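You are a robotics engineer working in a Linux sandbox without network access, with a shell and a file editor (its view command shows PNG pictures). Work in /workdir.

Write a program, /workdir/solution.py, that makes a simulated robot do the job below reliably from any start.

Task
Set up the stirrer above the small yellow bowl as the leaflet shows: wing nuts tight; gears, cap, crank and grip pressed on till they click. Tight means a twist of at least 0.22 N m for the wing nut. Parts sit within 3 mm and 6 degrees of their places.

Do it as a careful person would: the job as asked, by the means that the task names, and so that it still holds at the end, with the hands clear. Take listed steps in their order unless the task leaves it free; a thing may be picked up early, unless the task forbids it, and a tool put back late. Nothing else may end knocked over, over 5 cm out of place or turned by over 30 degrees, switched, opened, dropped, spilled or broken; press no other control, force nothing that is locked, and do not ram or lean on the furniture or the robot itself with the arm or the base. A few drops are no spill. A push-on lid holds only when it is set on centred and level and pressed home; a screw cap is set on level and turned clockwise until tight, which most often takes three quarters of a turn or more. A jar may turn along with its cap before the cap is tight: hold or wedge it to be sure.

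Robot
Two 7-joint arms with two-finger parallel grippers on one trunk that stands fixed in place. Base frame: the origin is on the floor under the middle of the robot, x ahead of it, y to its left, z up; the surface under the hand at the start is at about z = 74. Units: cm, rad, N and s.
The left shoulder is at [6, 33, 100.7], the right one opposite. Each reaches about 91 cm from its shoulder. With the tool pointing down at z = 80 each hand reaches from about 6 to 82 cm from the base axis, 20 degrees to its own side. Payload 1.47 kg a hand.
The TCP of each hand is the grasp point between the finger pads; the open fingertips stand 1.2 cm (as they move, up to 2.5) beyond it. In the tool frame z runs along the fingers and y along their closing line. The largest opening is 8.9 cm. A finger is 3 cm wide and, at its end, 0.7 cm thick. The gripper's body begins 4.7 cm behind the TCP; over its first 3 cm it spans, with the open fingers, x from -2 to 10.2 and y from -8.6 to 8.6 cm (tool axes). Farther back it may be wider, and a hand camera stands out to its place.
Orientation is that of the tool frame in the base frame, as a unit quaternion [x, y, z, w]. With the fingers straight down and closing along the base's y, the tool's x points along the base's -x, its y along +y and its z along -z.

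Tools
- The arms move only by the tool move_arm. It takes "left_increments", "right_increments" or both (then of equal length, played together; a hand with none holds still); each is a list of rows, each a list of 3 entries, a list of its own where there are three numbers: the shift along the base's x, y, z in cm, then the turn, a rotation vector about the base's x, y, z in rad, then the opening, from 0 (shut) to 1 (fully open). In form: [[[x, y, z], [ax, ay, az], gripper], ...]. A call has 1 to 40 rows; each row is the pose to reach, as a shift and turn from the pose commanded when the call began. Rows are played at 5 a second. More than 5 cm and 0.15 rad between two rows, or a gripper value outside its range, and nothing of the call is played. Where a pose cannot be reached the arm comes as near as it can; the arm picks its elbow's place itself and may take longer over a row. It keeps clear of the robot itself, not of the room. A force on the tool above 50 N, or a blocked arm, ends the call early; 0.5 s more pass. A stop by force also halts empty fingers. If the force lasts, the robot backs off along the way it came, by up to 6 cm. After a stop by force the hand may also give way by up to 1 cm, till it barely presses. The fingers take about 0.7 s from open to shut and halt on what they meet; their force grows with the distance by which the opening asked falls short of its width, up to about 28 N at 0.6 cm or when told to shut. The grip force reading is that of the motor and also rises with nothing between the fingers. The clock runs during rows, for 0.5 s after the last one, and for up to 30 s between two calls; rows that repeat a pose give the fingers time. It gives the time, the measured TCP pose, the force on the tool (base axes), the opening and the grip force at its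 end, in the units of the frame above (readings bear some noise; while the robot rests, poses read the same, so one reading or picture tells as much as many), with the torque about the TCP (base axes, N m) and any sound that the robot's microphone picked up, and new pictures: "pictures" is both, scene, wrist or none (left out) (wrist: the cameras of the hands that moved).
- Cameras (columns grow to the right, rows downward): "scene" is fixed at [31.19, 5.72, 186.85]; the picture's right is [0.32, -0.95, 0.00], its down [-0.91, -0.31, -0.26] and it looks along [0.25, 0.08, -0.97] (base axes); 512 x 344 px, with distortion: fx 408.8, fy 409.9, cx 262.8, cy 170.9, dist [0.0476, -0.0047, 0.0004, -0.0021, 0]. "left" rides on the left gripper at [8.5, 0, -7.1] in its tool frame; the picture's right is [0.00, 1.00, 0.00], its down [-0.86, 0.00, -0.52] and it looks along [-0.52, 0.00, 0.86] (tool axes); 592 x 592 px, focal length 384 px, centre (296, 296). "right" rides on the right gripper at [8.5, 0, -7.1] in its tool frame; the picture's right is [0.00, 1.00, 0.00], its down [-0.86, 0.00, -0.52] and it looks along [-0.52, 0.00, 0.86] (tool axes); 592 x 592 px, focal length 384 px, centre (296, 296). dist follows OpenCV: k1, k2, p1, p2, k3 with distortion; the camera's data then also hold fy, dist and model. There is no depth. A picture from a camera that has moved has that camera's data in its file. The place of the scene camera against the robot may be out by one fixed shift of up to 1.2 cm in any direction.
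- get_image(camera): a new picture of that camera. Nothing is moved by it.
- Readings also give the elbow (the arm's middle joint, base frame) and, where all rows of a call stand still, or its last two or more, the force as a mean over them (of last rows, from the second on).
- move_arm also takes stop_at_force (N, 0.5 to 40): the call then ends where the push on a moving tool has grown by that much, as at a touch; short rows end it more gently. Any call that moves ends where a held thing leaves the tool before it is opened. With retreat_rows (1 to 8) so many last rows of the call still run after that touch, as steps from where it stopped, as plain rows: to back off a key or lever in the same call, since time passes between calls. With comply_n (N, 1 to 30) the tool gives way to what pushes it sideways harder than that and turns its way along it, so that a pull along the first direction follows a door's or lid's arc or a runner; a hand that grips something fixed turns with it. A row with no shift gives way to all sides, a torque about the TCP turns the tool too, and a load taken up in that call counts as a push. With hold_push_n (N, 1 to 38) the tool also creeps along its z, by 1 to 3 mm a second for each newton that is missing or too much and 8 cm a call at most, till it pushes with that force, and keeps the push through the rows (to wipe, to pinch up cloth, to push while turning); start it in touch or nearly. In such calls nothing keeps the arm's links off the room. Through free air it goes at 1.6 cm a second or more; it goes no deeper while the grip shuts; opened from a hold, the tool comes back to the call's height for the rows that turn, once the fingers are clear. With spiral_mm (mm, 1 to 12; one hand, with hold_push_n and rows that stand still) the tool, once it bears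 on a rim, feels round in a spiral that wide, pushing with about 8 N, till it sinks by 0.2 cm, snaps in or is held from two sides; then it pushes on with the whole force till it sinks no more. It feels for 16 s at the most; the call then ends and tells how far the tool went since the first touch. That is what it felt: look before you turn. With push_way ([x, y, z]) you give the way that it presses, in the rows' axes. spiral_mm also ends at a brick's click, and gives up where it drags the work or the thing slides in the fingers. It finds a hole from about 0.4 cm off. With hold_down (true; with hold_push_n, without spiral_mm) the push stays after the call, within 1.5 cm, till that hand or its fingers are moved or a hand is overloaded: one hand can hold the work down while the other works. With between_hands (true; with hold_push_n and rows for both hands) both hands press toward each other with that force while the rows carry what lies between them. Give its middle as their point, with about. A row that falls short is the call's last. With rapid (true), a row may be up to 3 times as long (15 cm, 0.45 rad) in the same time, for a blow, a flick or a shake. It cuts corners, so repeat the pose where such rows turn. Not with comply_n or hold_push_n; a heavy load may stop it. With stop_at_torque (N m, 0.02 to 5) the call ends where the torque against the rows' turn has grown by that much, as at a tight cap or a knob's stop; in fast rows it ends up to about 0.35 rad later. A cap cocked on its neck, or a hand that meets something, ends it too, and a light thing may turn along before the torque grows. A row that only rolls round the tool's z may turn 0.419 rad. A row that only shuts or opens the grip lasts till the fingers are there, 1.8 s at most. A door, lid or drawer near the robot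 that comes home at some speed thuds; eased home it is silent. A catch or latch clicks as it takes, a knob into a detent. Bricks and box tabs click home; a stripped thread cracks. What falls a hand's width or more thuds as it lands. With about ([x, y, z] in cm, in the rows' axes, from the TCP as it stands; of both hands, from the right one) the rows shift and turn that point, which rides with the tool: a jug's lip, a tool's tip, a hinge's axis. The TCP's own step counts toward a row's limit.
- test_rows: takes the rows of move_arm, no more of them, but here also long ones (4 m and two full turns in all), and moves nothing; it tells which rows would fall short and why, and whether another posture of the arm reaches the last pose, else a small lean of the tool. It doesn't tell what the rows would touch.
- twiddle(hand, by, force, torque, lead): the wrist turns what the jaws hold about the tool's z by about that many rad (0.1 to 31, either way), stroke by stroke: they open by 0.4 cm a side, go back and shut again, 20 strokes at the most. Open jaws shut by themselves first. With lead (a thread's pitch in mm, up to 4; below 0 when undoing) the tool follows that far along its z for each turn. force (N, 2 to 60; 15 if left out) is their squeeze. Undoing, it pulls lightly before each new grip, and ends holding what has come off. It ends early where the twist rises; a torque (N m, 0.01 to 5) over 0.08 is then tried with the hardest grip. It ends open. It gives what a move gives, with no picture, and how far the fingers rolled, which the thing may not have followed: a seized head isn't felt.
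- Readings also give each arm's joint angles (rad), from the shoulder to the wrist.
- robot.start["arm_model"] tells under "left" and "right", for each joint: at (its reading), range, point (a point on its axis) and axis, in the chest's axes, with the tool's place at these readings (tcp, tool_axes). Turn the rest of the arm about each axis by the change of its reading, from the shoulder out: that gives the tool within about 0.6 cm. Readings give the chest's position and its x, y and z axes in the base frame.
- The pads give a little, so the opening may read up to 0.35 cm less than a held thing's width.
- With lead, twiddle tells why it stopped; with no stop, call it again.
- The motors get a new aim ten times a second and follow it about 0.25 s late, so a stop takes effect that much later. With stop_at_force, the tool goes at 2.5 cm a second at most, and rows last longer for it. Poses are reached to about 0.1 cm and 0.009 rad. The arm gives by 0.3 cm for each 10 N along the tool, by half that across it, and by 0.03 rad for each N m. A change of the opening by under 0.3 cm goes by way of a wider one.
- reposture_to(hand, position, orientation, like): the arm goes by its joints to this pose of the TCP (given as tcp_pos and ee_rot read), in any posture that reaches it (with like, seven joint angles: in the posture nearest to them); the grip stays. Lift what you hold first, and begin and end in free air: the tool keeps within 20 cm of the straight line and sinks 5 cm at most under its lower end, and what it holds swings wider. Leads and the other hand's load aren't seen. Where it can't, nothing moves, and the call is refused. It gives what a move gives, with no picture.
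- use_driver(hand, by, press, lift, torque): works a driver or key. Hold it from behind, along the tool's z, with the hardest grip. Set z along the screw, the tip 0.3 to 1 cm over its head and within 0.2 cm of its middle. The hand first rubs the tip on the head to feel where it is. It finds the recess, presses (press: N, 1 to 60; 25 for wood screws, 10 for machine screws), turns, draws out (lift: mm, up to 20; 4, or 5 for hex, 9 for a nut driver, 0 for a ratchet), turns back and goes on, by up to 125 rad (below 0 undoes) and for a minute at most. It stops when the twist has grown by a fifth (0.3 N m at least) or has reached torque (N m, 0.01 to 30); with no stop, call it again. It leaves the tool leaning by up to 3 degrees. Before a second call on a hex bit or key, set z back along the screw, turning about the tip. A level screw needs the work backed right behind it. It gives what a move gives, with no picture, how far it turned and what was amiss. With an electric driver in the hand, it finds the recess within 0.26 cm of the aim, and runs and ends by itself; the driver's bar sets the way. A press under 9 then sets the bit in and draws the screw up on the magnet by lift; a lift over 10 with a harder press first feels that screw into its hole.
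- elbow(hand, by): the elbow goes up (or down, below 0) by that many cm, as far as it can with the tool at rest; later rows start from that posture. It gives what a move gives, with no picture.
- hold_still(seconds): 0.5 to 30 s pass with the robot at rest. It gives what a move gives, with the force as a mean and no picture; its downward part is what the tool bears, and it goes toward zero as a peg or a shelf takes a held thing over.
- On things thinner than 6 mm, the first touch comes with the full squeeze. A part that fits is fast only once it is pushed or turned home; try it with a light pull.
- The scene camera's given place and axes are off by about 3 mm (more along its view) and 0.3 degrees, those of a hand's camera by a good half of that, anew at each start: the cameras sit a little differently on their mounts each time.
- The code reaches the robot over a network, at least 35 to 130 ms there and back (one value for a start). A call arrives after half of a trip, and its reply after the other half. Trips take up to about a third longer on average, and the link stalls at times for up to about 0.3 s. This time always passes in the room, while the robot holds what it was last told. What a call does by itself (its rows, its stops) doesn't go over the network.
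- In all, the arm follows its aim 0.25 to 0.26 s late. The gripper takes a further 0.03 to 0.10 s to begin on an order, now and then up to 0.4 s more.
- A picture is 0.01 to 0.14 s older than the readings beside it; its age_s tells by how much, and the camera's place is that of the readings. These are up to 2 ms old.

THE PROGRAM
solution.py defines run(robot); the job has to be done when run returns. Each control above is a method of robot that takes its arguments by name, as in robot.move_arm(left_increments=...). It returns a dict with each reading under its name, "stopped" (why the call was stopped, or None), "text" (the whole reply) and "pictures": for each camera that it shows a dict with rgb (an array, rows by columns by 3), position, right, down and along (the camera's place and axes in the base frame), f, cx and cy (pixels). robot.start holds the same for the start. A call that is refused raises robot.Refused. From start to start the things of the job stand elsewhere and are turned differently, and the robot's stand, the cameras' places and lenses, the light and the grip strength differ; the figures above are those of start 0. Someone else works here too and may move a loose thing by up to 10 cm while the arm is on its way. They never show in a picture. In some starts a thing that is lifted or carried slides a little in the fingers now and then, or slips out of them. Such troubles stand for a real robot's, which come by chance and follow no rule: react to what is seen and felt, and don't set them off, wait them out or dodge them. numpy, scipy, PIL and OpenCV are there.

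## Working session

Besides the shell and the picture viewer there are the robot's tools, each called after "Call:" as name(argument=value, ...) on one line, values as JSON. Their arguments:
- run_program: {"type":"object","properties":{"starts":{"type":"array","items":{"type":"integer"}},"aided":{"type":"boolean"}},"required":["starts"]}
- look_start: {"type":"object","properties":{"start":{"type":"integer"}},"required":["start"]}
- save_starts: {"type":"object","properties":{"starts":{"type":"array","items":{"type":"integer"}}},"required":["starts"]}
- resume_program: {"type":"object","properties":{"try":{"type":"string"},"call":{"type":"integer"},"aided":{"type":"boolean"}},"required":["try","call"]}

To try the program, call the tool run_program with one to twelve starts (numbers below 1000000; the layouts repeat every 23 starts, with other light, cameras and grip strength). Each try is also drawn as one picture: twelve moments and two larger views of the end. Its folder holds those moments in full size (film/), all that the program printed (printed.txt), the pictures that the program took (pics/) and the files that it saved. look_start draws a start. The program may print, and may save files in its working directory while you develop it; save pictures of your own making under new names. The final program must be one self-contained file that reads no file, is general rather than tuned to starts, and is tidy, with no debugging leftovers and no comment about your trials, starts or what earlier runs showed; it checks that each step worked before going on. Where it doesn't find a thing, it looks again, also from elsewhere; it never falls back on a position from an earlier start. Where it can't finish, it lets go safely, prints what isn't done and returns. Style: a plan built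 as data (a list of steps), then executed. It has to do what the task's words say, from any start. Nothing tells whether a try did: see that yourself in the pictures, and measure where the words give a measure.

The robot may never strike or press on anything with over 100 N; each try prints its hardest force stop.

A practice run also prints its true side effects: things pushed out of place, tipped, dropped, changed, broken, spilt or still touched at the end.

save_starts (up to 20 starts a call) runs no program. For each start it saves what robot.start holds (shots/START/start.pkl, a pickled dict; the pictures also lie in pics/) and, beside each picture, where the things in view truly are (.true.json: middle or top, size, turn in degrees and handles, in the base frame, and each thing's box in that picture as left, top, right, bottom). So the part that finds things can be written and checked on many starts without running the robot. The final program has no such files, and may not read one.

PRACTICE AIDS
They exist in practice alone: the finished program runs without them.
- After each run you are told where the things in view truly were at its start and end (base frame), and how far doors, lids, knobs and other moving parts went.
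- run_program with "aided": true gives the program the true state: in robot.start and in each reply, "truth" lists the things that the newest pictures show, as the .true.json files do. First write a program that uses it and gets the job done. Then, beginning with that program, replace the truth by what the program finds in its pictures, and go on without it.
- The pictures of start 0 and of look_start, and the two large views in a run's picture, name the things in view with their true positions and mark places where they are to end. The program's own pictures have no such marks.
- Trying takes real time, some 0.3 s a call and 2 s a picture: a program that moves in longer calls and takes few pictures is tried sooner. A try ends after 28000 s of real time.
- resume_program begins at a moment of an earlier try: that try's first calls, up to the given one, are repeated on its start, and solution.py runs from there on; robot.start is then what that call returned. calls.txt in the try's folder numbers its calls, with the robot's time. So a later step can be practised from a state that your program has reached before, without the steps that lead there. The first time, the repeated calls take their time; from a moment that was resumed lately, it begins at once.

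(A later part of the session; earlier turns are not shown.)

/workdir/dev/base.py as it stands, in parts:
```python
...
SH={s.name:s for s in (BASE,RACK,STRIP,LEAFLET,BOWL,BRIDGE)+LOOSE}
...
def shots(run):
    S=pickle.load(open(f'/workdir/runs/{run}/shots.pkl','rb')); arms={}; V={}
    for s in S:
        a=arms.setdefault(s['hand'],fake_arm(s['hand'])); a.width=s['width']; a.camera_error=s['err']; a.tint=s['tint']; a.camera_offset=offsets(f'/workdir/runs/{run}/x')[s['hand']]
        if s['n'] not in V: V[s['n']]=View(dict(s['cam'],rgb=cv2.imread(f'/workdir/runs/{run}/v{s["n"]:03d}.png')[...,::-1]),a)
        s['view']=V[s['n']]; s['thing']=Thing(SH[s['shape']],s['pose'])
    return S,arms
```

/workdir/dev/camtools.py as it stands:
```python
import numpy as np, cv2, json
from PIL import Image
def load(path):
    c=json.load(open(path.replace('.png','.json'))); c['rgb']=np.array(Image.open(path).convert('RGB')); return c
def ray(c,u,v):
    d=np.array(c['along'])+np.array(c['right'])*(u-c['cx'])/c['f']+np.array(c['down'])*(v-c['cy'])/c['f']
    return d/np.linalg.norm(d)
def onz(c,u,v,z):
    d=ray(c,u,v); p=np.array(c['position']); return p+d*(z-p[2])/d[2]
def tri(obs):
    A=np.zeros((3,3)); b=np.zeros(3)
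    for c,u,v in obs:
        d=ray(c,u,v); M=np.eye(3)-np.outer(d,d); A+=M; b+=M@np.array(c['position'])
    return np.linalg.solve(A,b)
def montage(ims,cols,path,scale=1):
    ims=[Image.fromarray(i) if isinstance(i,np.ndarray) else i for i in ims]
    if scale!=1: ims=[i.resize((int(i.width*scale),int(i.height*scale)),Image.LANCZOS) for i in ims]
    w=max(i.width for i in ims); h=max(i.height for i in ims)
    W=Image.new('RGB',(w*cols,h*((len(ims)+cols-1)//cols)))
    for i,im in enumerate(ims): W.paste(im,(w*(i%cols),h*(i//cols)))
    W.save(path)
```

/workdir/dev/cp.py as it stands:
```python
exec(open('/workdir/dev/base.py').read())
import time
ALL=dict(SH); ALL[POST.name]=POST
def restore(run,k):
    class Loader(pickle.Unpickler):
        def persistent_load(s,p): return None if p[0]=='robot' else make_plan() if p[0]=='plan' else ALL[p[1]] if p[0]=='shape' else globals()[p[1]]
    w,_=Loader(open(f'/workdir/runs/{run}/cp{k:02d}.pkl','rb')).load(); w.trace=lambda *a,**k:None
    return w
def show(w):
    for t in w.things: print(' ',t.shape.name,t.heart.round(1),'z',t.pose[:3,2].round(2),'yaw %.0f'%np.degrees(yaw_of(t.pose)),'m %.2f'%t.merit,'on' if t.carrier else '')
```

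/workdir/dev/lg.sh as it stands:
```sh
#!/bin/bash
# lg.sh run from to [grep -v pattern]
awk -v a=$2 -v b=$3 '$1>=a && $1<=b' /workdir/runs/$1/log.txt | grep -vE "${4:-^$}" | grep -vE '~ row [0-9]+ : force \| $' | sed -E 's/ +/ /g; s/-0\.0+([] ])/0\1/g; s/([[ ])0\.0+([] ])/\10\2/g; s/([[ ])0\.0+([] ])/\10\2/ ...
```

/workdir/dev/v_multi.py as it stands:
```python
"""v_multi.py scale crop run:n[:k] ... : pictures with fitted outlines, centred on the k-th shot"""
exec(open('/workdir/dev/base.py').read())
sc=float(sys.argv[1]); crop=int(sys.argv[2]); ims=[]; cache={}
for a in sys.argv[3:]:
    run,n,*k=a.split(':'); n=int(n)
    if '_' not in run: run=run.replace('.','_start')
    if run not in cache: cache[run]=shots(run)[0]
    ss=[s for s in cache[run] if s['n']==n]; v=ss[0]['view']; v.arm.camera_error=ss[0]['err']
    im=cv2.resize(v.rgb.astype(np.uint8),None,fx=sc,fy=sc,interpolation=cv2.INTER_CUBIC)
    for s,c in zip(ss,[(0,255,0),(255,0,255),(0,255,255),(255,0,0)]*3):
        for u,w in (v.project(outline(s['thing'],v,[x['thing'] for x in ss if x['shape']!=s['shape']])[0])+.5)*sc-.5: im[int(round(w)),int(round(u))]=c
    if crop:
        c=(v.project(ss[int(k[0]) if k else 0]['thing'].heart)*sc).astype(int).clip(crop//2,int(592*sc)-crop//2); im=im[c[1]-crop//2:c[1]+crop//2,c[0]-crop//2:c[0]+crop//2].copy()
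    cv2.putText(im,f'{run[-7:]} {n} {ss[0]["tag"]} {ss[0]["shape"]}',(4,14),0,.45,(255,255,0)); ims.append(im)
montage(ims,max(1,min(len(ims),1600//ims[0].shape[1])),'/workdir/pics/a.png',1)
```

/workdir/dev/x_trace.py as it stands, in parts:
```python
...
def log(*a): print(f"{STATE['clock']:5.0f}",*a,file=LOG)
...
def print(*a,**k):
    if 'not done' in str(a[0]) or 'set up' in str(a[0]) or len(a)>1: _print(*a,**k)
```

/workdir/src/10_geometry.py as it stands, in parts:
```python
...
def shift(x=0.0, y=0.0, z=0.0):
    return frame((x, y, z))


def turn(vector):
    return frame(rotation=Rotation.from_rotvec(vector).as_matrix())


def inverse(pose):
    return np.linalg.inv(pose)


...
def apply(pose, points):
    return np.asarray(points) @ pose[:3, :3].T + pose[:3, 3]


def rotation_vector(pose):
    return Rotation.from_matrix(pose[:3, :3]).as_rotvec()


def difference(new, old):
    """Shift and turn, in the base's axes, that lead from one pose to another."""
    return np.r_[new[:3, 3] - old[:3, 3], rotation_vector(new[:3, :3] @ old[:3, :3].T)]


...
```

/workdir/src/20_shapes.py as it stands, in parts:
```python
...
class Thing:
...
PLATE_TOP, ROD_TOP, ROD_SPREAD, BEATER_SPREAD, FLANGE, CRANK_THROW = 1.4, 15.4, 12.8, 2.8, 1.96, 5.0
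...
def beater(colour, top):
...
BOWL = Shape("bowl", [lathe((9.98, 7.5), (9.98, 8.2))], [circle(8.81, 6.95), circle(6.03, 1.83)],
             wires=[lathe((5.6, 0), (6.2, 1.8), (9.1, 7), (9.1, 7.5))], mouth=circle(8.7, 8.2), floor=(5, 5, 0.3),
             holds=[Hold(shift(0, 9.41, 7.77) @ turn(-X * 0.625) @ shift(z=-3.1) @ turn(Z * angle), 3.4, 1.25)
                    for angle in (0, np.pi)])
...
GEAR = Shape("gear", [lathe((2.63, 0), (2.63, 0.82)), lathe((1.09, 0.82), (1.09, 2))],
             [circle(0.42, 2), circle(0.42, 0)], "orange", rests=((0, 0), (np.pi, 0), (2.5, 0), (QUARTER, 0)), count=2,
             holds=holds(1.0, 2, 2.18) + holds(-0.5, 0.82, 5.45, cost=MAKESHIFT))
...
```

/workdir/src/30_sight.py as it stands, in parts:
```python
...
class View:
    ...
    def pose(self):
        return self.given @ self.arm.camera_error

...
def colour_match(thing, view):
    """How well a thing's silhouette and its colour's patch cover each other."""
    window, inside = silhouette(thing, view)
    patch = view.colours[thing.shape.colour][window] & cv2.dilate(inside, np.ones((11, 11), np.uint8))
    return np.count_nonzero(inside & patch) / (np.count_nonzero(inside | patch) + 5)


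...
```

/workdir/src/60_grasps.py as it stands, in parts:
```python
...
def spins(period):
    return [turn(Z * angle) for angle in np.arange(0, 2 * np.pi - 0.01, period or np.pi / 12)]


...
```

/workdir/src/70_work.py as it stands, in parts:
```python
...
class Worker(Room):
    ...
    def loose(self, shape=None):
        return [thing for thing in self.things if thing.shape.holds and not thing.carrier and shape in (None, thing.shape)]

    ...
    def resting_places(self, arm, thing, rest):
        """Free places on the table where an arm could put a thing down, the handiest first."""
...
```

```bash
cd /workdir; TQ=1 dev/lg.sh 031_start156 0 300 | head -120
```

```text
8 T stirrer base [64.1, 23.6, 81.7] 90.0 0
8 T small folding bowl [45.5, 56.4, 78.1] -113.0 0
8 T stirrer bridge [42.2, 25.6, 74.6] -97.0 0
8 base .77
32 survey 21 ['[.01 -.13 -.09][-.1 -.1 .1]', '[-.09 .08 -.08][.1 0 .4]']
32 == cp00 call 22 bowl
32 route 3.1 bowl left True hold 0 cost 1.51 steep .62 open 3.2 at [45.5 56.4 74.0]
68 hover bowl d[-.06 .03 .01][0 0 0] edge .73 #1
74 closed bowl w 1.13 F[-.1 -.4 0] T[-.08 -.04 0]
74 T small folding bowl [45.6, 56.5, 78.1] -114.0 1
74 anchor bowl d[.02 .02 .06][.4 .1 0] edge .55 #2
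84 T small folding bowl [64.4, 23.4, 85.4] 169.0 1
84 held bowl d[.03 -.16 .22][-1.0 .8 0] edge .73 #3
84 stirrer .58 362 [-.05 .01 0. -0. ]
84 carrier tips d[0 .01 0][0 0 0] edge .53 #3
89 above bowl d[-.02 .05 .09][-.1 -.1 -.1] w 1.05 F[-.6 -.5 -1.3] T[-.10 .12 -.01]
91 sunk bowl d[0 .01 -.08][-.1 -.1 -.1] w 1.05 F[.9 .5 -1.8] T[-.08 .11 -.02]
93 RAW stopped in row 7 (left hand): the force on the tool changed by as much as was asked; the commanded pose now lies on the row
93 sunk bowl d[-.01 .04 .42][.2 .1 .4] w 1.05 F[-.4 0 .1] T[-.08 -.01 -.03]
96 sunk bowl d[0 .03 .42][.1 0 -.1] w 1.05 F[-.9 .2 -.2] T[-.05 -.01 .02]
98 sunk bowl d[.01 .03 .42][.1 -.3 .3] w 1.05 F[1.0 -.1 .7] T[0 .01 .01]
101 sunk bowl d[.10 -.03 .43][.2 -.2 -.2] w 1.05 F[-.2 -.3 0] T[-.06 -.02 -.01]
104 sunk bowl d[0 0 .38][-.1 0 .2] w 1.05 F[-.2 .1 .5] T[-.04 -.02 .02]
107 sunk bowl d[-.06 -.03 .36][-.2 0 .3] w 1.05 F[0 .6 .8] T[-.06 -.01 0]
109 sunk bowl d[.09 .03 .44][.4 -.3 .2] w 1.05 F[.2 .7 1.0] T[-.09 .02 -.03]
112 sunk bowl d[.01 -.03 .41][.1 -.4 -.3] w 1.05 F[-1.1 0 .7] T[-.06 .02 .01]
115 sunk bowl d[-.01 -.02 .39][.2 -.2 .1] w 1.05 F[.8 .7 .8] T[-.08 .02 -.03]
118 sunk bowl d[.04 -.01 .39][-.1 -.1 .1] w 1.05 F[.5 -.2 .6] T[-.11 0 .02]
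120 sunk bowl d[.01 0 .39][-.1 -.1 .1] w 1.05 F[.4 .5 .3] T[-.09 -.03 -.02]
123 sunk bowl d[.06 .02 .39][-.1 -.4 .2] w 1.05 F[.5 -.1 .5] T[-.05 .01 .02]
126 sunk bowl d[.07 .03 .42][.2 -.2 -.3] w 1.05 F[.4 -.2 .1] T[-.08 -.01 0]
129 sunk bowl d[0 -.08 .37][-.1 -.1 .1] w 1.05 F[-.8 .8 -.3] T[-.03 .04 .01]
132 sunk bowl d[.06 .01 .38][-.1 -.1 .1] w 1.05 F[0 .1 -.2] T[-.05 -.05 -.02]
135 sunk bowl d[.04 -.03 .41][.4 -.2 .1] w 1.05 F[-.2 .5 .8] T[-.10 -.02 0]
137 sunk bowl d[.06 .01 .42][.2 -.3 -.5] w 1.05 F[.1 -.1 .5] T[-.09 -.01 -.01]
140 sunk bowl d[.13 .01 .39][0 -.2 0] w 1.05 F[1.3 .2 .8] T[-.05 .04 .01]
147 T small folding bowl [64.0, 23.6, 85.3] 155.0 2
147 held bowl d[.04 .01 .05][.1 -.3 0] edge .76 #4
147 stirrer .46 231 [ 0. -0. 0. 0.]
147 carrier tips d[0 0 0][0 0 0] edge 0 #4
152 above bowl d[.09 0 -.03][.1 0 -.3] w 1.05 F[-1.4 -.8 -2.4] T[-.11 .13 .01]
154 sunk bowl d[.01 -.08 -.03][-.5 .2 .2] w 1.05 F[.8 -.3 -1.3] T[-.05 .12 0]
156 sunk bowl d[.12 .09 .43][.1 -.3 .2] w 1.05 F[1.8 .5 -.1] T[-.10 -.01 .01]
158 sunk bowl d[.07 -.04 .44][-.1 -.6 0] w 1.05 F[.3 -.1 .6] T[-.11 .01 0]
161 sunk bowl d[.04 .01 .44][.2 -.1 .1] w 1.05 F[.3 .6 .6] T[-.05 .01 .01]
164 sunk bowl d[.09 .01 .43][0 -.4 -.2] w 1.05 F[-.1 .5 -.2] T[-.08 .02 -.01]
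167 sunk bowl d[-.02 .04 .44][0 -.4 .2] w 1.05 F[-.5 .5 -1.3] T[-.03 .04 -.05]
169 sunk bowl d[.08 -.06 .40][-.2 -.1 .2] w 1.05 F[.2 .6 .6] T[-.06 .02 0]
172 sunk bowl d[-.01 -.01 .40][-.2 -.1 .1] w 1.05 F[.6 .6 .9] T[-.10 -.02 -.01]
175 sunk bowl d[.11 0 .43][-.1 -.6 .2] w 1.05 F[.1 .2 0] T[-.08 .05 -.02]
178 sunk bowl d[.05 -.02 .41][0 -.3 -.2] w 1.05 F[.9 -1.0 .3] T[-.09 .02 -.02]
180 sunk bowl d[.06 .08 .43][-.1 -.4 .2] w 1.05 F[1.2 .3 -.5] T[-.03 .01 -.01]
183 sunk bowl d[.03 .01 .40][0 0 .1] w 1.05 F[-.2 .2 -.3] T[-.08 -.01 -.01]
185 sunk bowl d[.05 .02 .45][0 -.5 .2] w 1.05 F[-.8 .3 -.3] T[-.07 0 -.01]
188 sunk bowl d[-.03 .02 .45][.3 .1 0] w 1.05 F[.7 .3 .7] T[-.05 -.01 -.01]
191 sunk bowl d[.12 .03 .43][-.1 -.4 .1] w 1.05 F[.4 .1 1.0] T[-.06 .03 0]
194 sunk bowl d[.04 -.04 .43][.1 -.2 0] w 1.05 F[.2 .5 1.4] T[-.09 -.02 0]
197 sunk bowl d[.02 -.01 .40][0 0 .1] w 1.05 F[.7 .5 -.5] T[-.11 0 .03]
200 sunk bowl d[.09 -.12 .41][-.1 -.3 -.5] w 1.05 F[-.3 0 -.4] T[-.07 -.01 0]
202 sunk bowl d[.03 .02 .40][-.2 -.2 .1] w 1.05 F[.4 .1 .7] T[-.08 -.02 .03]
204 !! the bowl does not go on
206 !! there is no place for the bowl
209 !! there is no place for the bowl
211 !! there is no place for the bowl
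214 !! there is no place for the bowl
216 !! there is no place for the bowl
219 !! there is no place for the bowl
222 !! there is no place for the bowl
225 !! there is no place for the bowl
227 !! there is no place for the bowl
230 !! there is no place for the bowl
233 !! there is no place for the bowl
236 !! there is no place for the bowl
239 ~ | left hand out of reach, approached as far as the arm can: row 2 (row 2: the arm is stretched; short by 1.4 cm and 0 rad)
239 !! there is no place for the bowl
242 ~ | left hand out of reach, approached as far as the arm can: row 1 (row 1: the arm is stretched; short by 1.0 cm and 0 rad)
242 !! there is no place for the bowl
244 ~ | left hand out of reach, approached as far as the arm can: row 1 (row 1: the arm is stretched; short by 1.0 cm and 0 rad)
244 !! there is no place for the bowl
247 ~ | left hand out of reach, approached as far as the arm can: row 1 (row 1: the arm is stretched; short by 1.1 cm and 0 rad)
247 !! there is no place for the bowl
249 ~ | left hand out of reach, approached as far as the arm can: row 1 (row 1: the arm is stretched; short by 1.1 cm and 0 rad)
249 !! there is no place for the bowl
252 ~ | left hand out of reach, approached as far as the arm can: row 1 (row 1: the arm is stretched; short by 1.0 cm and 0 rad)
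252 !! there is no place for the bowl
```

```bash
cd /workdir; for s in 153 154 155; do echo == $s; TQ=1 dev/lg.sh 031_start$s 780 1400 | grep -E 'COCK|lean|right |righted|!!|T (red|white) beater.* [0-9]{2}$|T stirrer crank|== cp|turned' | cut -c1-120; done
```

```text
== 153
821 == cp11 call 433 red beater
846 T red beater [41.8, 54.8, 80.0] 155.0 85
892 == cp12 call 472 left gear
930 COCK left gear 74 [.35 1.36 .29][-14.6 4.2 0] [-1.2 3.0 -1.3] [.22 .11 -.06]
937 lean white beater d[-.03 -.07 .01][.3 .1 1.1] edge .22 col .04 #69
937 == cp13 call 496 right gear
937 route .3 gear right True hold 0 cost .08 steep .20 open 4.2 at [44.4 -31.0 74.0]
1004 COCK right gear 181 [-1.47 -.02 .32][.5 -15.1 0] [-.7 .5 .7] [.02 .07 .06]
1008 T red beater [54.9, 16.2, 85.5] -100.0 15
1012 lean white beater d[-.02 -.06 .02][.5 .1 1.2] edge .30 col .04 #74
1012 lean red beater d[-.04 -.04 0][.3 -.4 2.0] edge .22 col 0 #74
1012 == cp14 call 544 cap
1058 COCK cap 0 [1.72 -.02 .28][0 15.4 .2] [-3.4 -.6 11.9] [.01 .10 .04]
1062 T white beater [53.6, 21.8, 85.0] -120.0 14
1067 lean white beater d[.13 -.04 .57][-.1 15.2 8.5] edge .02 col 0 #79
1067 right left cost .35 steep .27
1082 righted gear w .01 F[0 -.6 -.8] T[.04 .01 -.01]
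1086 !! the white beater stood aslant
1087 lean white beater d[.02 -.08 .01][-.9 -1.2 -.2] edge 0 col 0 #80
1087 lean red beater d[.12 -.13 .01][-.1 .4 .6] edge .04 col 0 #80
1087 == cp15 call 586 crank
1087 route crank right False hold 0 cost .30 steep .27 open 4.2 at [68.8 -7.7 74.4]
1114 COCK crank 266 [.01 .04 0][.7 -.3 .2] [-1.2 -.7 1.5] [0 .01 .01]
1158 turned crank d[-.01 .02 0][0 0 .2] edge .74 col .91 #88
1158 lean white beater d[.04 -.05 .01][-1.0 -1.3 .1] edge 0 col 0 #88
1158 lean red beater d[.02 -.03 .02][.2 -.1 0] edge 0 col .46 #88
1158 == cp16 call 629 grip
1158 route .3 grip right True hold 0 cost .08 steep .20 open 4.5 at [61.2 -30.4 74.0]
1179 turned crank d[-.03 -.01 0][.1 0 -.1] edge .66 col .81 #91
1195 COCK grip 299 [1.29 -2.26 -1.00][13.4 7.4 -.1] [-.4 -.2 2.6] [.01 .06 .04]
1198 T red beater [54.1, 16.8, 85.4] -120.0 14
1198 turned crank d[.20 -.04 0][0 0 -3.5] edge .22 col .39 #92
1206 turned crank d[.32 .05 0][0 .1 7.1] edge .19 col .62 #93
1206 lean white beater d[.02 -.03 .02][-.6 -1.1 .3] edge 0 col .01 #93
1206 lean red beater d[-.05 -.14 .58][16.2 4.2 -3.7] edge 0 col .13 #93
1206 right left cost .56 steep .27
1225 righted gear w .01 F[.4 .4 0] T[-.01 .02 0]
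1228 !! the red beater stood aslant
1230 turned crank d[-.25 -.23 0][.1 0 27.0] edge .43 col .76 #94
1230 lean white beater d[0 -.06 .01][-.9 -1.3 .1] edge 0 col 0 #94
1230 lean red beater d[-.02 0 -.01][-.6 -.2 .2] edge 0 col .43 #94
== 154
798 T red beater [37.9, 57.1, 80.1] -159.0 84
842 == cp12 call 403 left gear
876 COCK left gear 18 [1.30 .41 .33][-5.3 14.5 -.2] [-.5 0 -.1] [-.01 0 -.01]
880 T white beater [51.1, 29.8, 85.1] -87.0 15
884 lean white beater d[.18 .02 .58][-1.8 15.6 19.0] edge .28 col .03 #62
884 right left cost .23 steep .27
897 righted gear w 0 F[.7 .6 -.6] T[.01 -.03 -.01]
901 !! the white beater stood aslant
902 lean white beater d[-.01 .01 .01][.2 .1 -.5] edge .05 col .04 #63
902 == cp13 call 435 right gear
936 COCK right gear 251 [-.28 -1.35 .27][14.2 -5.5 0] [0 2.7 6.9] [.04 .05 .02]
940 T red beater [51.7, 25.0, 85.5] -72.0 14
944 lean white beater d[-.01 0 .01][.1 .1 1.2] edge .05 col .04 #68
944 lean red beater d[.05 -.02 .39][12.8 -2.5 16.9] edge .37 col 0 #68
944 right left cost .18 steep .23
958 righted gear w .01 F[-.3 1.0 2.1] T[-.11 .09 -.01]
961 !! the red beater stood aslant
963 lean white beater d[.07 .02 .01][.2 .4 .6] edge .10 col .03 #69
963 lean red beater d[.03 .09 0][-.9 .6 .2] edge .12 col 0 #69
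963 == cp14 call 468 cap
1010 COCK cap 120 [-.79 1.37 .25][-13.8 -7.9 -.6] [-.6 -3.2 8.6] [-.10 .09 -.03]
1017 lean white beater d[-.03 .16 .01][1.9 .2 -.4] edge 0 col 0 #74
1017 lean red beater d[.06 .15 .01][-1.1 .5 0] edge .24 col 0 #74
1017 == cp15 call 502 crank
1062 COCK crank 266 [-.14 -1.78 .34][15.5 -1.3 .4] [-2.1 -.3 .1] [-.09 .17 .04]
1066 T red beater [51.7, 25.0, 85.5] -74.0 15
1069 turned crank d[-.16 .03 0][0 -.1 -5.7] edge .16 col .61 #79
1069 lean white beater d[-.03 .13 .01][2.0 .1 -.7] edge 0 col 0 #79
1069 lean red beater d[.05 -.11 .58][17.1 -2.4 2.9] edge 0 col .12 #79
1069 right left cost 2.08 steep .95
1084 righted gear w 0 F[-.9 .1 -.3] T[-.03 -.02 .02]
1087 !! the red beater stood aslant
1089 turned crank d[.03 -.14 0][0 0 7.0] edge .60 col .91 #80
1089 lean white beater d[-.03 .14 .01][2.0 -.1 -1.1] edge 0 col 0 #80
1089 lean red beater d[.09 -.03 -.01][-.5 -.9 0] edge 0 col .49 #80
1089 == cp16 call 538 grip
1106 turned crank d[.03 .02 0][0 0 -.3] edge .64 col .75 #83
1124 COCK grip 175 [-2.79 .25 .59][-1.4 -15.3 .2] [.3 0 .2] [0 .06 -.01]
1128 T red beater [52.1, 24.4, 85.4] -72.0 13
1128 turned crank d[.01 .07 0][0 0 -47.5] edge .16 col .35 #84
1131 turned crank d[.32 .15 0][-.1 .1 -4.6] edge .38 col .15 #85
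1131 lean white beater d[-.03 .15 .01][1.8 .1 .2] edge 0 col 0 #85
1131 lean red beater d[-.09 .04 .43][.6 -13.0 -1.4] edge 0 col .28 #85
1131 right left cost 2.02 steep .91
1145 righted gear w .01 F[.5 -1.3 -.2] T[-.01 0 0]
1148 !! the red beater stood aslant
1151 turned crank d[-.04 -.12 0][0 0 19.2] edge .46 col .75 #86
1151 lean white beater d[-.01 .15 .01][1.8 .2 .5] edge 0 col 0 #86
1151 lean red beater d[.03 -.07 -.02][-.8 -.4 .2] edge 0 col .51 #86
== 155
811 !! the white beater does not go on
868 == cp11 call 471 red beater
906 == cp12 call 492 left gear
938 COCK left gear 141 [-1.07 .95 .38][-9.4 -12.2 .1] [-.4 -1.3 -.6] [-.08 0 -.03]
945 lean white beater d[-.02 .03 .02][0 0 -.3] edge .05 col .04 #63
945 == cp13 call 515 right gear
977 COCK right gear 325 [1.16 -.80 .37][8.6 13.0 .2] [-.8 -2.2 .5] [-.10 .02 .01]
980 T red beater [54.0, 19.5, 85.5] 27.0 15
985 lean white beater d[-.02 .03 .02][0 -.1 .6] edge .03 col .04 #68
985 lean red beater d[.07 -.13 .59][9.2 12.6 -3.6] edge .30 col 0 #68
985 right left cost .23 steep .28
998 righted gear w .01 F[-.1 -.4 -.3] T[-.02 .01 -.02]
1001 !! the red beater stood aslant
1002 lean white beater d[-.06 0 .02][.1 -.2 -.2] edge .02 col .04 #69
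1002 lean red beater d[-.08 -.08 .02][-.3 0 -.1] edge .07 col 0 #69
1002 == cp14 call 546 cap
1043 COCK cap -0 [1.65 -.03 .23][0 15.6 -.3] [-3.7 .8 9.4] [.01 .11 -.05]
1046 T white beater [54.1, 24.7, 85.0] 33.0 13
1051 lean white beater d[.08 .06 .40][2.1 13.2 3.3] edge .04 col 0 #74
1051 right left cost .37 steep .23
1064 righted gear w .01 F[.2 .2 -.6] T[0 -.04 -.05]
1067 !! the white beater stood aslant
1069 lean white beater d[-.10 .11 .01][.5 .4 -1.9] edge 0 col 0 #75
1069 lean red beater d[-.06 -.07 .02][0 0 -.5] edge .09 col 0 #75
1069 == cp15 call 582 crank
1069 route 1.0 crank right True hold 0 cost .58 steep .58 open 4.2 at [47.3 -32.9 74.4]
1105 ~ | right hand out of reach, approached as far as the arm can: row 6 (row 6: the arm is stretched; short by .3 cm a
1105 COCK crank 381 [.59 .17 .16][-2.0 4.7 -.3] [.3 .3 -.5] [-.03 -.08 -.01]
1107 ~ | right hand out of reach, approached as far as the arm can: row 2 (row 2: the arm is stretched; short by 1.3 cm 
1108 ~ | right hand out of reach, approached as far as the arm can: row 1 (row 1: the arm is stretched; short by .9 cm a
1117 turned crank d[-.03 -.04 0][0 0 .2] edge .68 col .90 #80
1117 lean white beater d[-.06 .08 .01][.5 .5 -1.3] edge 0 col .01 #80
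1117 lean red beater d[-.07 -.09 0][-1.1 .5 .2] edge 0 col .42 #80
1117 == cp16 call 606 grip
1152 turned crank d[-.07 .04 0][0 0 -.3] edge .68 col .79 #83
1165 COCK grip 343 [2.45 -.70 .05][4.4 14.6 -.2] [-.3 -.1 -.8] [-.05 .04 .03]
1168 T red beater [53.9, 19.3, 85.4] 39.0 14
1168 turned crank d[.07 -.02 0][0 0 27.9] edge .08 col .63 #84
1173 turned crank d[-.13 -.03 0][0 -.1 29.3] edge .09 col .42 #85
1173 lean white beater d[-.13 .08 .01][.6 .4 1.2] edge 0 col 0 #85
1173 lean red beater d[.10 -.03 .56][6.5 14.3 .6] edge 0 col .25 #85
1173 !! the gear is out of reach
1177 turned crank d[-.15 .07 0][0 -.1 29.5] edge .05 col .43 #86
1177 lean white beater d[-.12 .07 .01][.6 .3 -.1] edge 0 col 0 #86
1177 lean red beater d[.09 -.03 .56][6.3 14.4 0] edge 0 col .25 #86
1177 !! the gear is out of reach
1182 turned crank d[-.16 .06 0][0 -.1 29.4] edge .06 col .43 #87
1182 lean white beater d[-.12 .08 .01][.6 .3 .5] edge 0 col 0 #87
1182 lean red beater d[.10 -.04 .56][6.2 14.4 0] edge 0 col .25 #87
1182 !! the gear is out of reach
1186 turned crank d[-.15 .10 0][0 -.1 29.1] edge .06 col .43 #88
1186 lean white beater d[-.11 .07 .01][.6 .2 -.2] edge 0 col 0 #88
1186 lean red beater d[.10 -.04 .56][6.1 14.3 0] edge 0 col .26 #88
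1186 !! the gear is out of reach
```

```bash
cd /workdir; for r in runs/02[24589]_* runs/031_*; do echo "$(basename $r) $(grep -E 'held bowl' $r/log.txt | head -1 | sed -E 's/.*d\[/[/; s/ edge.*//') n=$(grep -c 'sunk bowl' $r/log.txt) $(grep -E 'sunk bowl' $r/log.txt | sed -E 's/.*d\[[^ ]+ [^ ]+ ([^]]+)\].*F\[[^ ]+ [^ ]+ ([^]]+)\].*/\1(\2)/' | tail -n +2 | head -3 | tr '\n' ' ') M $(grep -E 'mounted bowl' $r/log.txt | head -1 | sed -E 's/.*d\[/[/; s/ edge.*//')"; done; TQ=1 dev/lg.sh 031_start153 1004 1014
```

```text
022_start46 [-0.02 -0.10 0.03][-0.4 -0.0 -0.0] n=2 0.20(1.1)  M [0.14 0.11 0.01][0.1 -0.2 -0.0]
022_start47 [0.01 0.01 0.01][0.0 0.1 -0.0] n=2 0.13(0.0)  M [0.10 -0.12 0.01][0.1 -0.0 -0.0]
022_start48 [0.01 0.02 0.04][-0.1 0.0 0.0] n=2 0.14(0.3)  M [-0.05 -0.04 0.04][-0.1 -0.2 0.0]
022_start49 [-0.11 0.12 -0.15][0.5 0.1 0.0] n=2 0.15(2.3)  M [-0.05 -0.09 -0.06][-0.1 0.1 0.0]
022_start55 [0.06 0.45 -0.68][0.5 1.2 0.8] n=2 0.19(-0.3)  M [0.17 0.11 0.02][0.2 -0.1 0.0]
022_start58 [0.06 -0.00 0.05][0.2 -0.0 0.0] n=2 0.10(0.5)  M [-0.10 0.02 -0.02][-0.0 -0.1 -0.0]
022_start64 [0.17 -0.09 0.03][-0.1 -0.2 -0.0] n=2 0.11(-1.1)  M [-0.05 -0.21 -0.00][-0.1 0.1 -0.0]
022_start67 [0.01 -0.06 0.04][-0.1 0.0 -0.0] n=2 0.14(1.5)  M [-0.16 -0.09 -0.02][-0.0 0.1 0.0]
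024_start73 [-0.05 0.04 -0.03][-0.0 -0.0 0.0] n=2 0.11(1.0)  M [-0.06 -0.04 0.01][-0.1 -0.0 -0.0]
024_start74 [0.02 -0.04 -0.09][0.1 0.0 0.0] n=2 0.06(-0.1)  M [0.03 -0.05 -0.09][-0.1 0.1 -0.0]
024_start75 [0.00 0.15 -0.00][0.7 -0.9 0.2] n=2 0.13(1.0)  M [0.12 -0.05 -0.02][-0.2 -0.2 -0.0]
024_start80 [0.12 -0.03 0.06][-0.1 -0.1 0.0] n=2 0.11(1.9)  M [-0.09 -0.04 -0.01][0.0 -0.1 0.0]
024_start82 [-0.01 -0.07 0.04][-0.2 0.1 -0.0] n=2 0.23(0.3)  M [-0.11 -0.14 0.04][0.1 -0.2 -0.0]
024_start86 [-0.03 0.01 -0.01][0.1 0.0 -0.0] n=2 0.13(0.6)  M [-0.11 -0.00 -0.01][0.0 -0.0 -0.0]
024_start89 [-0.07 -0.02 0.03][-0.1 0.1 -0.0] n=2 0.13(1.1)  M [0.03 -0.09 -0.03][0.1 -0.1 0.0]
024_start91 [0.01 -0.03 0.00][0.2 -0.2 0.0] n=2 0.18(-0.9)  M [-0.17 -0.10 -0.05][-0.1 0.2 -0.0]
025_start100 [0.04 0.01 0.03][0.0 -0.0 -0.0] n=2 0.16(2.1)  M [-0.09 0.12 -0.03][0.1 -0.1 -0.0]
025_start102 [0.16 0.01 0.04][0.3 -0.1 0.0] n=2 0.08(-1.1)  M [-0.01 0.01 -0.04][-0.1 -0.2 -0.0]
025_start105 [-0.08 -0.03 -0.08][0.0 -0.0 0.0] n=2 0.06(0.0)  M [0.10 -0.00 -0.01][-0.0 0.1 -0.0]
025_start114 [0.04 0.02 0.05][0.2 -0.0 0.0] n=2 0.19(1.7)  M [-0.04 0.10 0.03][-0.0 -0.1 -0.0]
025_start92 [-0.05 0.01 0.02][0.1 -0.0 0.0] n=2 0.15(0.7)  M [0.05 0.09 -0.00][0.0 -0.1 -0.0]
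025_start94 [0.08 0.04 -0.02][0.2 0.0 0.0] n=2 0.03(0.0)  M [0.08 0.14 -0.05][-0.0 -0.1 -0.0]
025_start96 [0.01 -0.05 -0.01][-0.6 -0.4 0.0] n=2 0.12(0.7)  M [0.01 -0.04 0.01][-0.1 -0.0 -0.0]
025_start99 [-0.05 -0.03 -0.01][-0.1 0.2 -0.0] n=2 0.16(1.5)  M [-0.01 0.04 0.03][0.1 -0.2 -0.0]
028_start115 [0.01 0.03 0.01][0.1 -0.1 -0.0] n=2 0.11(-0.7)  M [-0.09 -0.03 -0.02][-0.2 -0.1 -0.0]
028_start119 [0.04 -0.13 -0.14][-1.2 -0.5 0.0] n=2 0.09(-0.3)  M [-0.05 0.04 0.01][-0.0 0.0 0.0]
028_start122 [0.11 0.07 0.09][-0.1 -0.2 0.0] n=2 0.17(2.7)  M [-0.01 -0.11 0.02][-0.1 -0.2 0.0]
028_start123 [0.13 0.07 -0.14][0.4 -0.9 0.0] n=2 0.10(-0.6)  M [-0.02 -0.03 -0.00][-0.1 -0.0 -0.0]
028_start125 [0.19 -0.01 0.08][0.7 -0.2 -0.0] n=2 0.07(-0.9)  M [0.09 0.09 -0.01][0.0 -0.2 0.0]
028_start128 [0.00 -0.05 0.09][-0.0 0.0 0.0] n=2 0.15(2.1)  M [-0.02 -0.10 0.04][-0.1 -0.0 0.0]
028_start137 [0.05 0.00 -0.03][0.1 -0.1 -0.0] n=2 0.12(0.2)  M [0.02 0.02 0.02][0.0 -0.1 -0.0]
028_start94 [0.04 0.06 -0.01][0.1 0.1 0.0] n=2 0.10(0.0)  M [0.04 0.10 -0.04][-0.0 -0.1 -0.0]
029_start139 [0.22 0.20 0.05][0.7 -0.3 -0.0] n=2 0.08(-1.6)  M [0.04 0.11 -0.03][0.1 -0.0 -0.0]
029_start141 [0.15 0.22 -0.28][0.6 -1.6 -0.0] n=2 0.22(2.0)  M [-0.05 0.03 0.02][-0.0 -0.0 0.0]
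029_start143 [0.01 0.04 -0.02][-0.1 -0.2 -0.0] n=2 0.20(0.5)  M [0.01 0.01 0.03][0.0 0.1 0.0]
029_start144 [0.03 0.01 0.02][-0.0 -0.1 0.0] n=2 0.01(-0.6)  M [0.12 0.13 0.03][0.7 -1.0 -0.0]
029_start147 [-0.05 -0.12 0.05][-0.4 -0.2 -0.0] n=2 0.12(1.1)  M [0.00 0.07 -0.03][0.1 0.1 -0.0]
029_start149 [-0.01 0.03 -0.00][0.0 0.1 -0.0] n=2 0.11(-1.2)  M [0.11 -0.05 -0.03][-0.0 -0.0 -0.0]
029_start150 [-0.00 -0.03 -0.01][-0.1 0.2 -0.0] n=2 0.16(-1.3)  M [0.11 0.07 -0.00][-0.1 -0.3 -0.0]
029_start152 [0.15 -0.05 0.04][0.4 -0.1 -0.0] n=2 0.03(-0.6)  M [0.13 0.07 0.03][-0.1 -0.0 0.0]
031_start153 [0.05 0.00 -0.03][0.2 -0.1 -0.0] n=2 0.10(-1.3)  M [0.01 -0.08 -0.04][0.1 -0.0 -0.0]
031_start154 [0.03 -0.06 -0.01][-0.2 -0.1 -0.0] n=2 0.18(-1.5)  M [0.03 0.06 -0.01][-0.0 -0.0 -0.0]
031_start155 [-0.02 -0.03 0.01][-0.1 -0.0 0.0] n=2 0.18(1.8)  M [-0.13 0.05 -0.02][0.1 0.1 0.0]
031_start156 [0.03 -0.16 0.22][-1.0 0.8 0.0] n=38 0.42(0.1) 0.42(-0.2) 0.42(0.7)  M 
1004 COCK right gear 181 [-1.47 -.02 .32][.5 -15.1 0] [-.7 .5 .7] [.02 .07 .06]
1008 T red beater [54.9, 16.2, 85.5] -100.0 15
1008 T beater gear [53.5, 16.2, 90.8] 141.0 15
1008 stirrer .47 474 [-.03 .04 -0. -0. ]
1008 mounted gear d[-.14 .11 .05][.1 -.7 0] edge .17 col .81 #73
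1008 carrier tips d[-.04 -.04 0][0 0 0] edge .20 #73
1012 stirrer .38 802 [.03 .01 0. 0. ]
1012 lean white beater d[-.02 -.06 .02][.5 .1 1.2] edge .30 col .04 #74
1012 lean red beater d[-.04 -.04 0][.3 -.4 2.0] edge .22 col 0 #74
1012 == cp14 call 544 cap
1012 route .2 cap left True hold 0 cost .14 steep 0 open 3.6 at [45.5 -20.9 74.0]
```

```bash
cd /workdir; export OMP_NUM_THREADS=1 OPENBLAS_NUM_THREADS=1; cat > /tmp/t.py <<'E'
exec(open('/workdir/dev/cp.py').read())
S=shots('031_start156')[0]
for s in S:
    if s['shape']=='bowl': print(s['tag'],s['n'],apply(s['pose'],(0,0,4.1)),s['pose'][:3,2],'before',apply(s['before'],(0,0,4.1)),s['before'][:3,2])
w=restore('031_start156',0); b=w.loose(BOWL)[0]
print([p.pose[:2,3] for p in itertools.islice(w.resting_places(w.left,b,(0,0)),16)]); show(w)
E
python /tmp/t.py; python dev/v_multi.py 1.3 0 031.156:2 031.156:3
```

```text
hover 1 [45.401 56.386 78.096] [-0.001 -0.     1.   ] before [45.462 56.361 78.09 ] [-0.001 -0.     1.   ]
anchor 2 [45.409 56.407 78.178] [ 0.001 -0.008  1.   ] before [45.383 56.417 78.122] [-0.001 -0.     1.   ]
held 3 [64.282 23.404 85.653] [0.014 0.015 1.   ] before [64.195 23.493 85.436] [-0.    -0.002  1.   ]
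held 4 [63.951 23.618 85.574] [-0.004 -0.003  1.   ] before [63.933 23.615 85.527] [ 0.001 -0.002  1.   ]
[]
  base [64.1 23.6 81.7] z [ 0. -0.  1.] yaw 90 m 0.00 
  leaflet [89.6 13.8 87.4] z [-0.01 -0.    1.  ] yaw -3 m 0.00 
  bowl [45.5 56.4 81.8] z [-0. -0.  1.] yaw 0 m 0.00 
  bridge [42.2 25.6 74.6] z [ 0. -0.  1.] yaw 83 m 0.00 
  rack [66.9 54.1 80.3] z [0. 0. 1.] yaw 90 m 0.00 
  peg strip [67.  -6.  74.4] z [ 0. -0.  1.] yaw 90 m 0.00 
  spacer [50.3 10.8 75.1] z [ 0. -0.  1.] yaw 7 m 0.75 
  rim clamp [51.6 -1.2 74.5] z [0. 0. 1.] yaw -121 m 0.73 
  rim clamp [41.7  4.4 74.5] z [0. 0. 1.] yaw 65 m 0.73 
  spacer [42.1 -6.7 75.1] z [0. 0. 1.] yaw -7 m 0.70 
  pillar [ 47.6 -14.9  78.1] z [0. 0. 1.] yaw 0 m 0.70 
  pillar [57.6 -7.6 78.1] z [0. 0. 1.] yaw 3 m 0.69 
  grip [50.1 23.1 75.5] z [-0. -0.  1.] yaw -5 m 0.67 
  cap [ 79.2 -14.8  74.7] z [-0.  0.  1.] yaw 0 m 0.62 
  red beater [70.1 66.6 76. ] z [0.95 0.3  0.09] yaw 17 m 0.62 
  gear [ 57.2 -20.9  75. ] z [-0.  0.  1.] yaw -1 m 0.62 
  gear [ 44.3 -26.7  75. ] z [0. 0. 1.] yaw -36 m 0.61 
  white beater [73.8 42.4 76. ] z [ 0.05 -1.    0.09] yaw -87 m 0.59 
  wing nut [ 57.  -13.2  75.1] z [-0.  0.  1.] yaw 26 m 0.49 
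  crank [ 67.4 -11.9  76.3] z [-0.23 -0.09 -0.97] yaw -159 m 0.48 
  wing nut [74.1 -4.1 75.1] z [-0. -0.  1.] yaw 103 m 0.47 
```

View /workdir/pics/a.png

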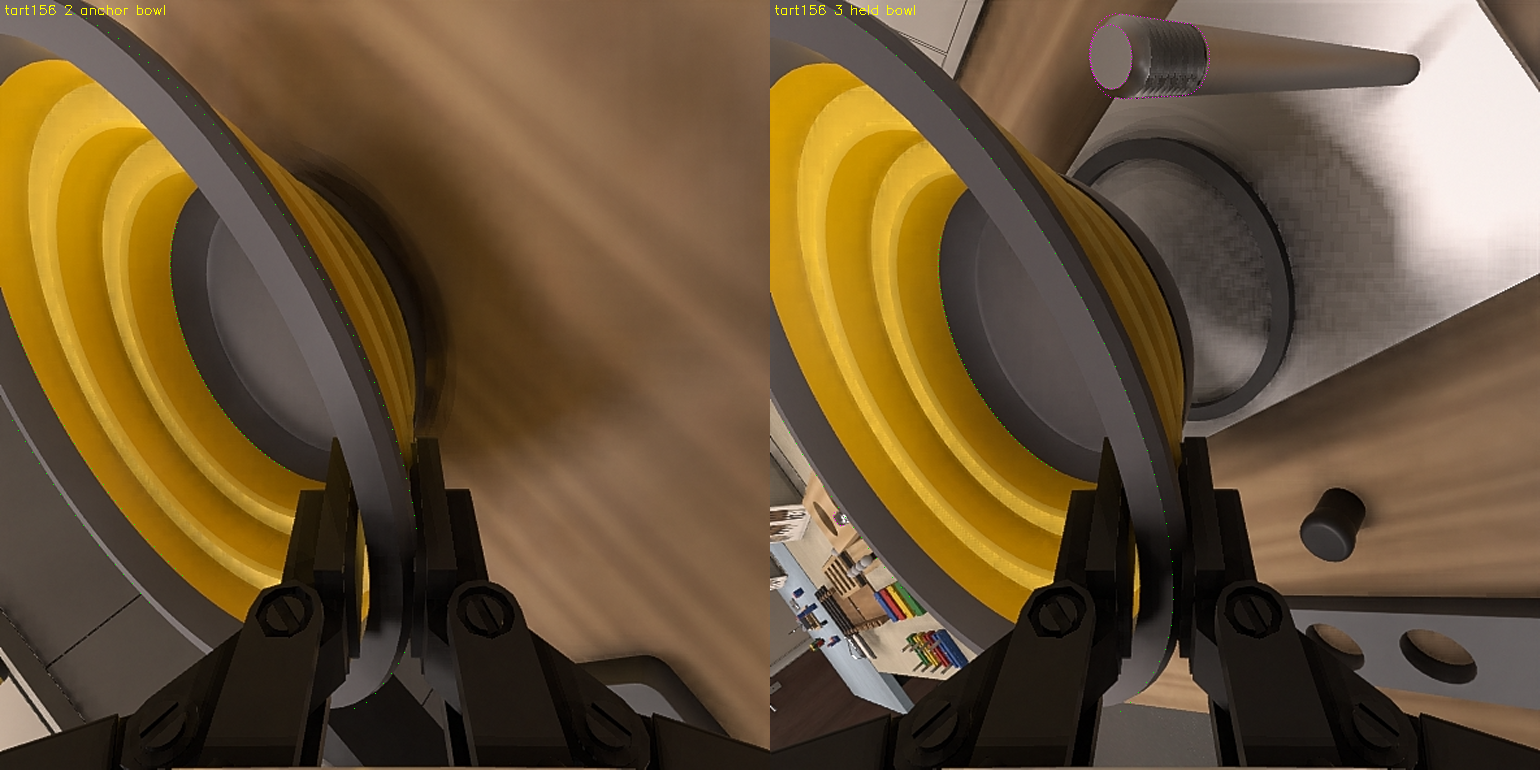

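```bash
cd /workdir; export OMP_NUM_THREADS=1 OPENBLAS_NUM_THREADS=1; grep -E 'T red beater' runs/031_start153/log.txt | tail -8; python dev/v_multi.py 2.5 520 031.153:74:1 031.153:79:0 031.153:93:2
```

```text
  846       T red beater [41.8, 54.8, 80.0] 155.0 85
  875       T red beater [54.3, 16.1, 100.5] -99.0 2
  892       T red beater [54.3, 16.2, 84.9] -100.0 0
 1008       T red beater [54.9, 16.2, 85.5] -100.0 15
 1062       T red beater [54.3, 16.2, 84.9] -122.0 0
 1154       T red beater [54.3, 16.3, 84.9] -122.0 0
 1198       T red beater [54.1, 16.8, 85.4] -120.0 14
 1230       T red beater [54.3, 16.2, 84.9] -92.0 0
```

View /workdir/pics/a.png

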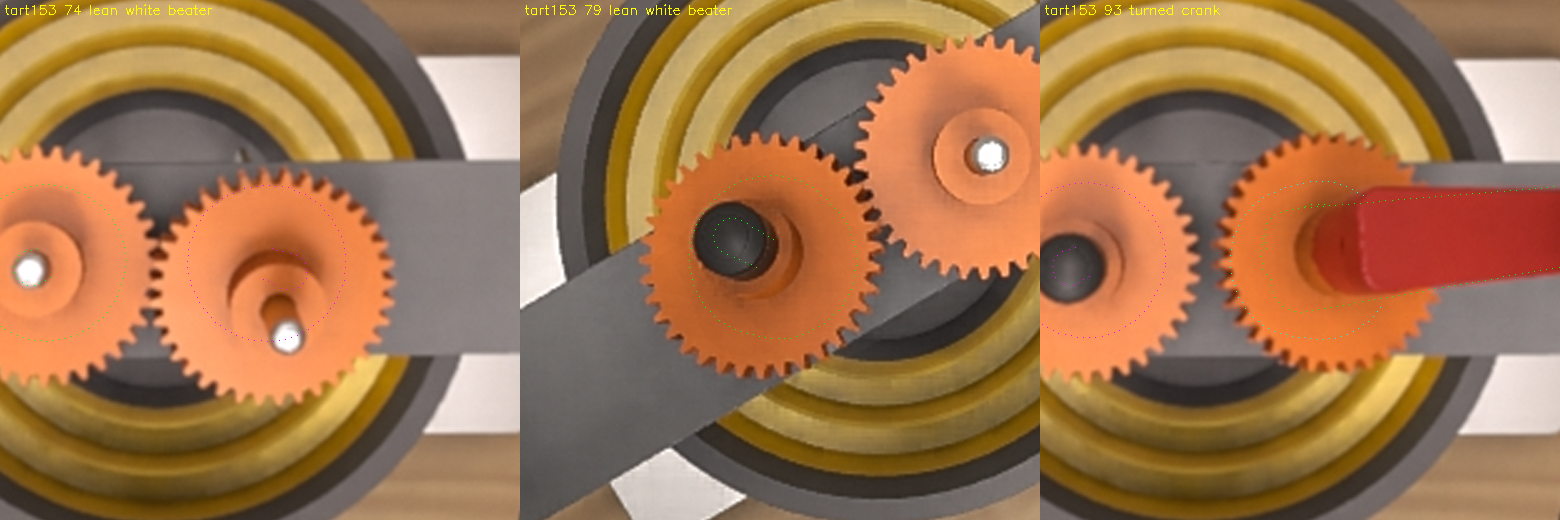

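```bash
cd /workdir; export OMP_NUM_THREADS=1 OPENBLAS_NUM_THREADS=1; cat > dev/t_lean2.py <<'E'
exec(open('/workdir/dev/base.py').read())
def wedg(beater):
    edges = [beater.pose @ spin @ shift(x=FLANGE) for spin in spins(np.pi / 8)]
    return [edge @ turn(Y * 0.25) @ inverse(edge) for edge in edges]
for run in sys.argv[1:]:
    S=shots(run)[0]; log=open(f'/workdir/runs/{run}/log.txt').read().splitlines()
    for sh in S:
        if sh['tag']!='lean': continue
        v=sh['view']; v.arm.camera_error=sh['err']; v.arm.tint=sh['tint']
        b=Thing(SH[sh['shape']],sh['before']); g=Thing(GEAR,b.pose@shift(z=1.4))
        k=next(i for i,l in enumerate(log) if l.endswith(f"#{sh['n']}") and 'lean' in l)
        t=[l for l in log[:k] if f"T {sh['shape']}" in l][-1].split()[-1]
        M=wedg(b); c=[colour_match(Thing(GEAR,m@g.pose),v) for m in M]; up=colour_match(g,v); k=int(np.argmax(c))
        print(run[-3:],sh['n'],sh['shape'][:3],'true',t,'up %.2f lean %.2f  diff %.3f'%(up,c[k],c[k]-up),np.degrees(rotation_vector(M[k])).round(),np.degrees(difference(sh['pose'],b.pose)[3:]).round())
E
python dev/t_lean2.py 031_start153 031_start154 031_start155 | sort -k11 -n | awk '{print}' | cut -c1-110
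```

```text
154 63 whi true 0 up 0.87 lean 0.76  diff -0.115 [ -1. -14.  -0.] [ 0.  0. -1.]
154 69 whi true 0 up 0.86 lean 0.75  diff -0.109 [ 7. 13.  0.] [0. 0. 1.]
153 74 whi true 0 up 0.85 lean 0.74  diff -0.103 [ 10. -10.  -0.] [0. 0. 1.]
153 93 whi true 0 up 0.73 lean 0.63  diff -0.100 [ -3. -14.  -0.] [-1. -1.  0.]
153 80 red true 0 up 0.81 lean 0.72  diff -0.087 [14.  0. -0.] [-0.  0.  1.]
154 79 whi true 0 up 0.64 lean 0.56  diff -0.079 [-14.  -4.  -0.] [ 2.  0. -1.]
154 69 red true 0 up 0.80 lean 0.74  diff -0.068 [-14.   2.  -0.] [-1.  1.  0.]
153 80 whi true 0 up 0.54 lean 0.47  diff -0.067 [ -8. -12.  -0.] [-1. -1. -0.]
153 88 red true 0 up 0.56 lean 0.49  diff -0.066 [-13.  -6.   0.] [ 0. -0. -0.]
155 75 red true 0 up 0.77 lean 0.71  diff -0.064 [  9. -11.  -0.] [-0. -0. -1.]
155 80 red true 0 up 0.62 lean 0.55  diff -0.064 [-14.  -4.   0.] [-1.  0.  0.]
154 74 red true 0 up 0.79 lean 0.73  diff -0.063 [-12.   7.  -0.] [-1.  1. -0.]
155 75 whi true 0 up 0.65 lean 0.59  diff -0.061 [-10. -10.  -0.] [ 0.  0. -2.]
154 74 whi true 0 up 0.76 lean 0.71  diff -0.047 [-14.  -4.  -0.] [ 2.  0. -0.]
154 68 whi true 0 up 0.66 lean 0.62  diff -0.037 [-14.  -4.  -0.] [0. 0. 1.]
155 80 whi true 0 up 0.51 lean 0.48  diff -0.032 [  6. -13.  -0.] [ 0.  0. -1.]
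153 69 whi true 0 up 0.59 lean 0.56  diff -0.024 [-13.  -6.   0.] [0. 0. 1.]
155 63 whi true 0 up 0.52 lean 0.50  diff -0.018 [-14.  -5.   0.] [ 0. -0. -0.]
153 88 whi true 0 up 0.44 lean 0.43  diff -0.014 [-12.  -7.   0.] [-1. -1.  0.]
155 68 whi true 0 up 0.51 lean 0.50  diff -0.013 [-14.   1.   0.] [-0. -0.  1.]
155 69 whi true 0 up 0.50 lean 0.49  diff -0.011 [-14.  -5.   0.] [ 0. -0. -0.]
155 69 red true 0 up 0.66 lean 0.65  diff -0.009 [13. -7. -0.] [-0. -0. -0.]
154 80 red true 0 up 0.38 lean 0.37  diff -0.006 [  9. -11.   0.] [-1. -1.  0.]
153 94 whi true 0 up 0.46 lean 0.46  diff -0.005 [-12.  -7.   0.] [-1. -1.  0.]
154 86 whi true 0 up 0.50 lean 0.50  diff 0.006 [-14.  -4.  -0.] [2. 0. 0.]
155 88 whi true 0 up 0.39 lean 0.40  diff 0.006 [-13.  -6.   0.] [ 1.  0. -0.]
154 80 whi true 0 up 0.48 lean 0.49  diff 0.007 [-14.  -4.  -0.] [ 2. -0. -1.]
153 94 red true 0 up 0.41 lean 0.41  diff 0.008 [13. -6. -0.] [-1. -0.  0.]
155 85 whi true 0 up 0.39 lean 0.40  diff 0.008 [-13.  -6.   0.] [1. 0. 1.]
155 86 whi true 0 up 0.39 lean 0.40  diff 0.008 [-13.  -6.   0.] [ 1.  0. -0.]
155 87 whi true 0 up 0.39 lean 0.40  diff 0.012 [-13.  -6.   0.] [1. 0. 0.]
154 86 red true 0 up 0.37 lean 0.39  diff 0.017 [  9. -11.   0.] [-1. -0.  0.]
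155 85 red true 14 up 0.62 lean 0.65  diff 0.029 [ 2. 14.  0.] [ 7. 14.  1.]
155 88 red true 14 up 0.62 lean 0.65  diff 0.030 [ 2. 14.  0.] [ 6. 14.  0.]
155 86 red true 14 up 0.62 lean 0.65  diff 0.031 [ 2. 14.  0.] [ 6. 14.  0.]
155 87 red true 14 up 0.62 lean 0.65  diff 0.032 [ 2. 14.  0.] [ 6. 14.  0.]
154 85 red true 13 up 0.57 lean 0.61  diff 0.034 [ -6. -13.  -0.] [  1. -13.  -1.]
154 85 whi true 0 up 0.45 lean 0.49  diff 0.040 [-14.  -4.  -0.] [2. 0. 0.]
154 79 red true 15 up 0.60 lean 0.67  diff 0.065 [14. -2.  0.] [17. -2.  3.]
153 93 red true 14 up 0.64 lean 0.71  diff 0.066 [13.  6. -0.] [16.  4. -4.]
154 68 red true 14 up 0.78 lean 0.88  diff 0.101 [13.  5.  0.] [13. -3. 17.]
153 79 whi true 14 up 0.70 lean 0.81  diff 0.109 [-0. 14.  0.] [-0. 15.  9.]
153 74 red true 15 up 0.70 lean 0.80  diff 0.110 [  6. -13.  -0.] [ 0. -0.  2.]
155 68 red true 15 up 0.76 lean 0.88  diff 0.120 [11. 10.  0.] [ 9. 13. -4.]
154 62 whi true 15 up 0.75 lean 0.87  diff 0.121 [-5. 13. -0.] [-2. 16. 19.]
155 74 whi true 13 up 0.70 lean 0.82  diff 0.124 [ 1. 14.  0.] [ 2. 13.  3.]
```

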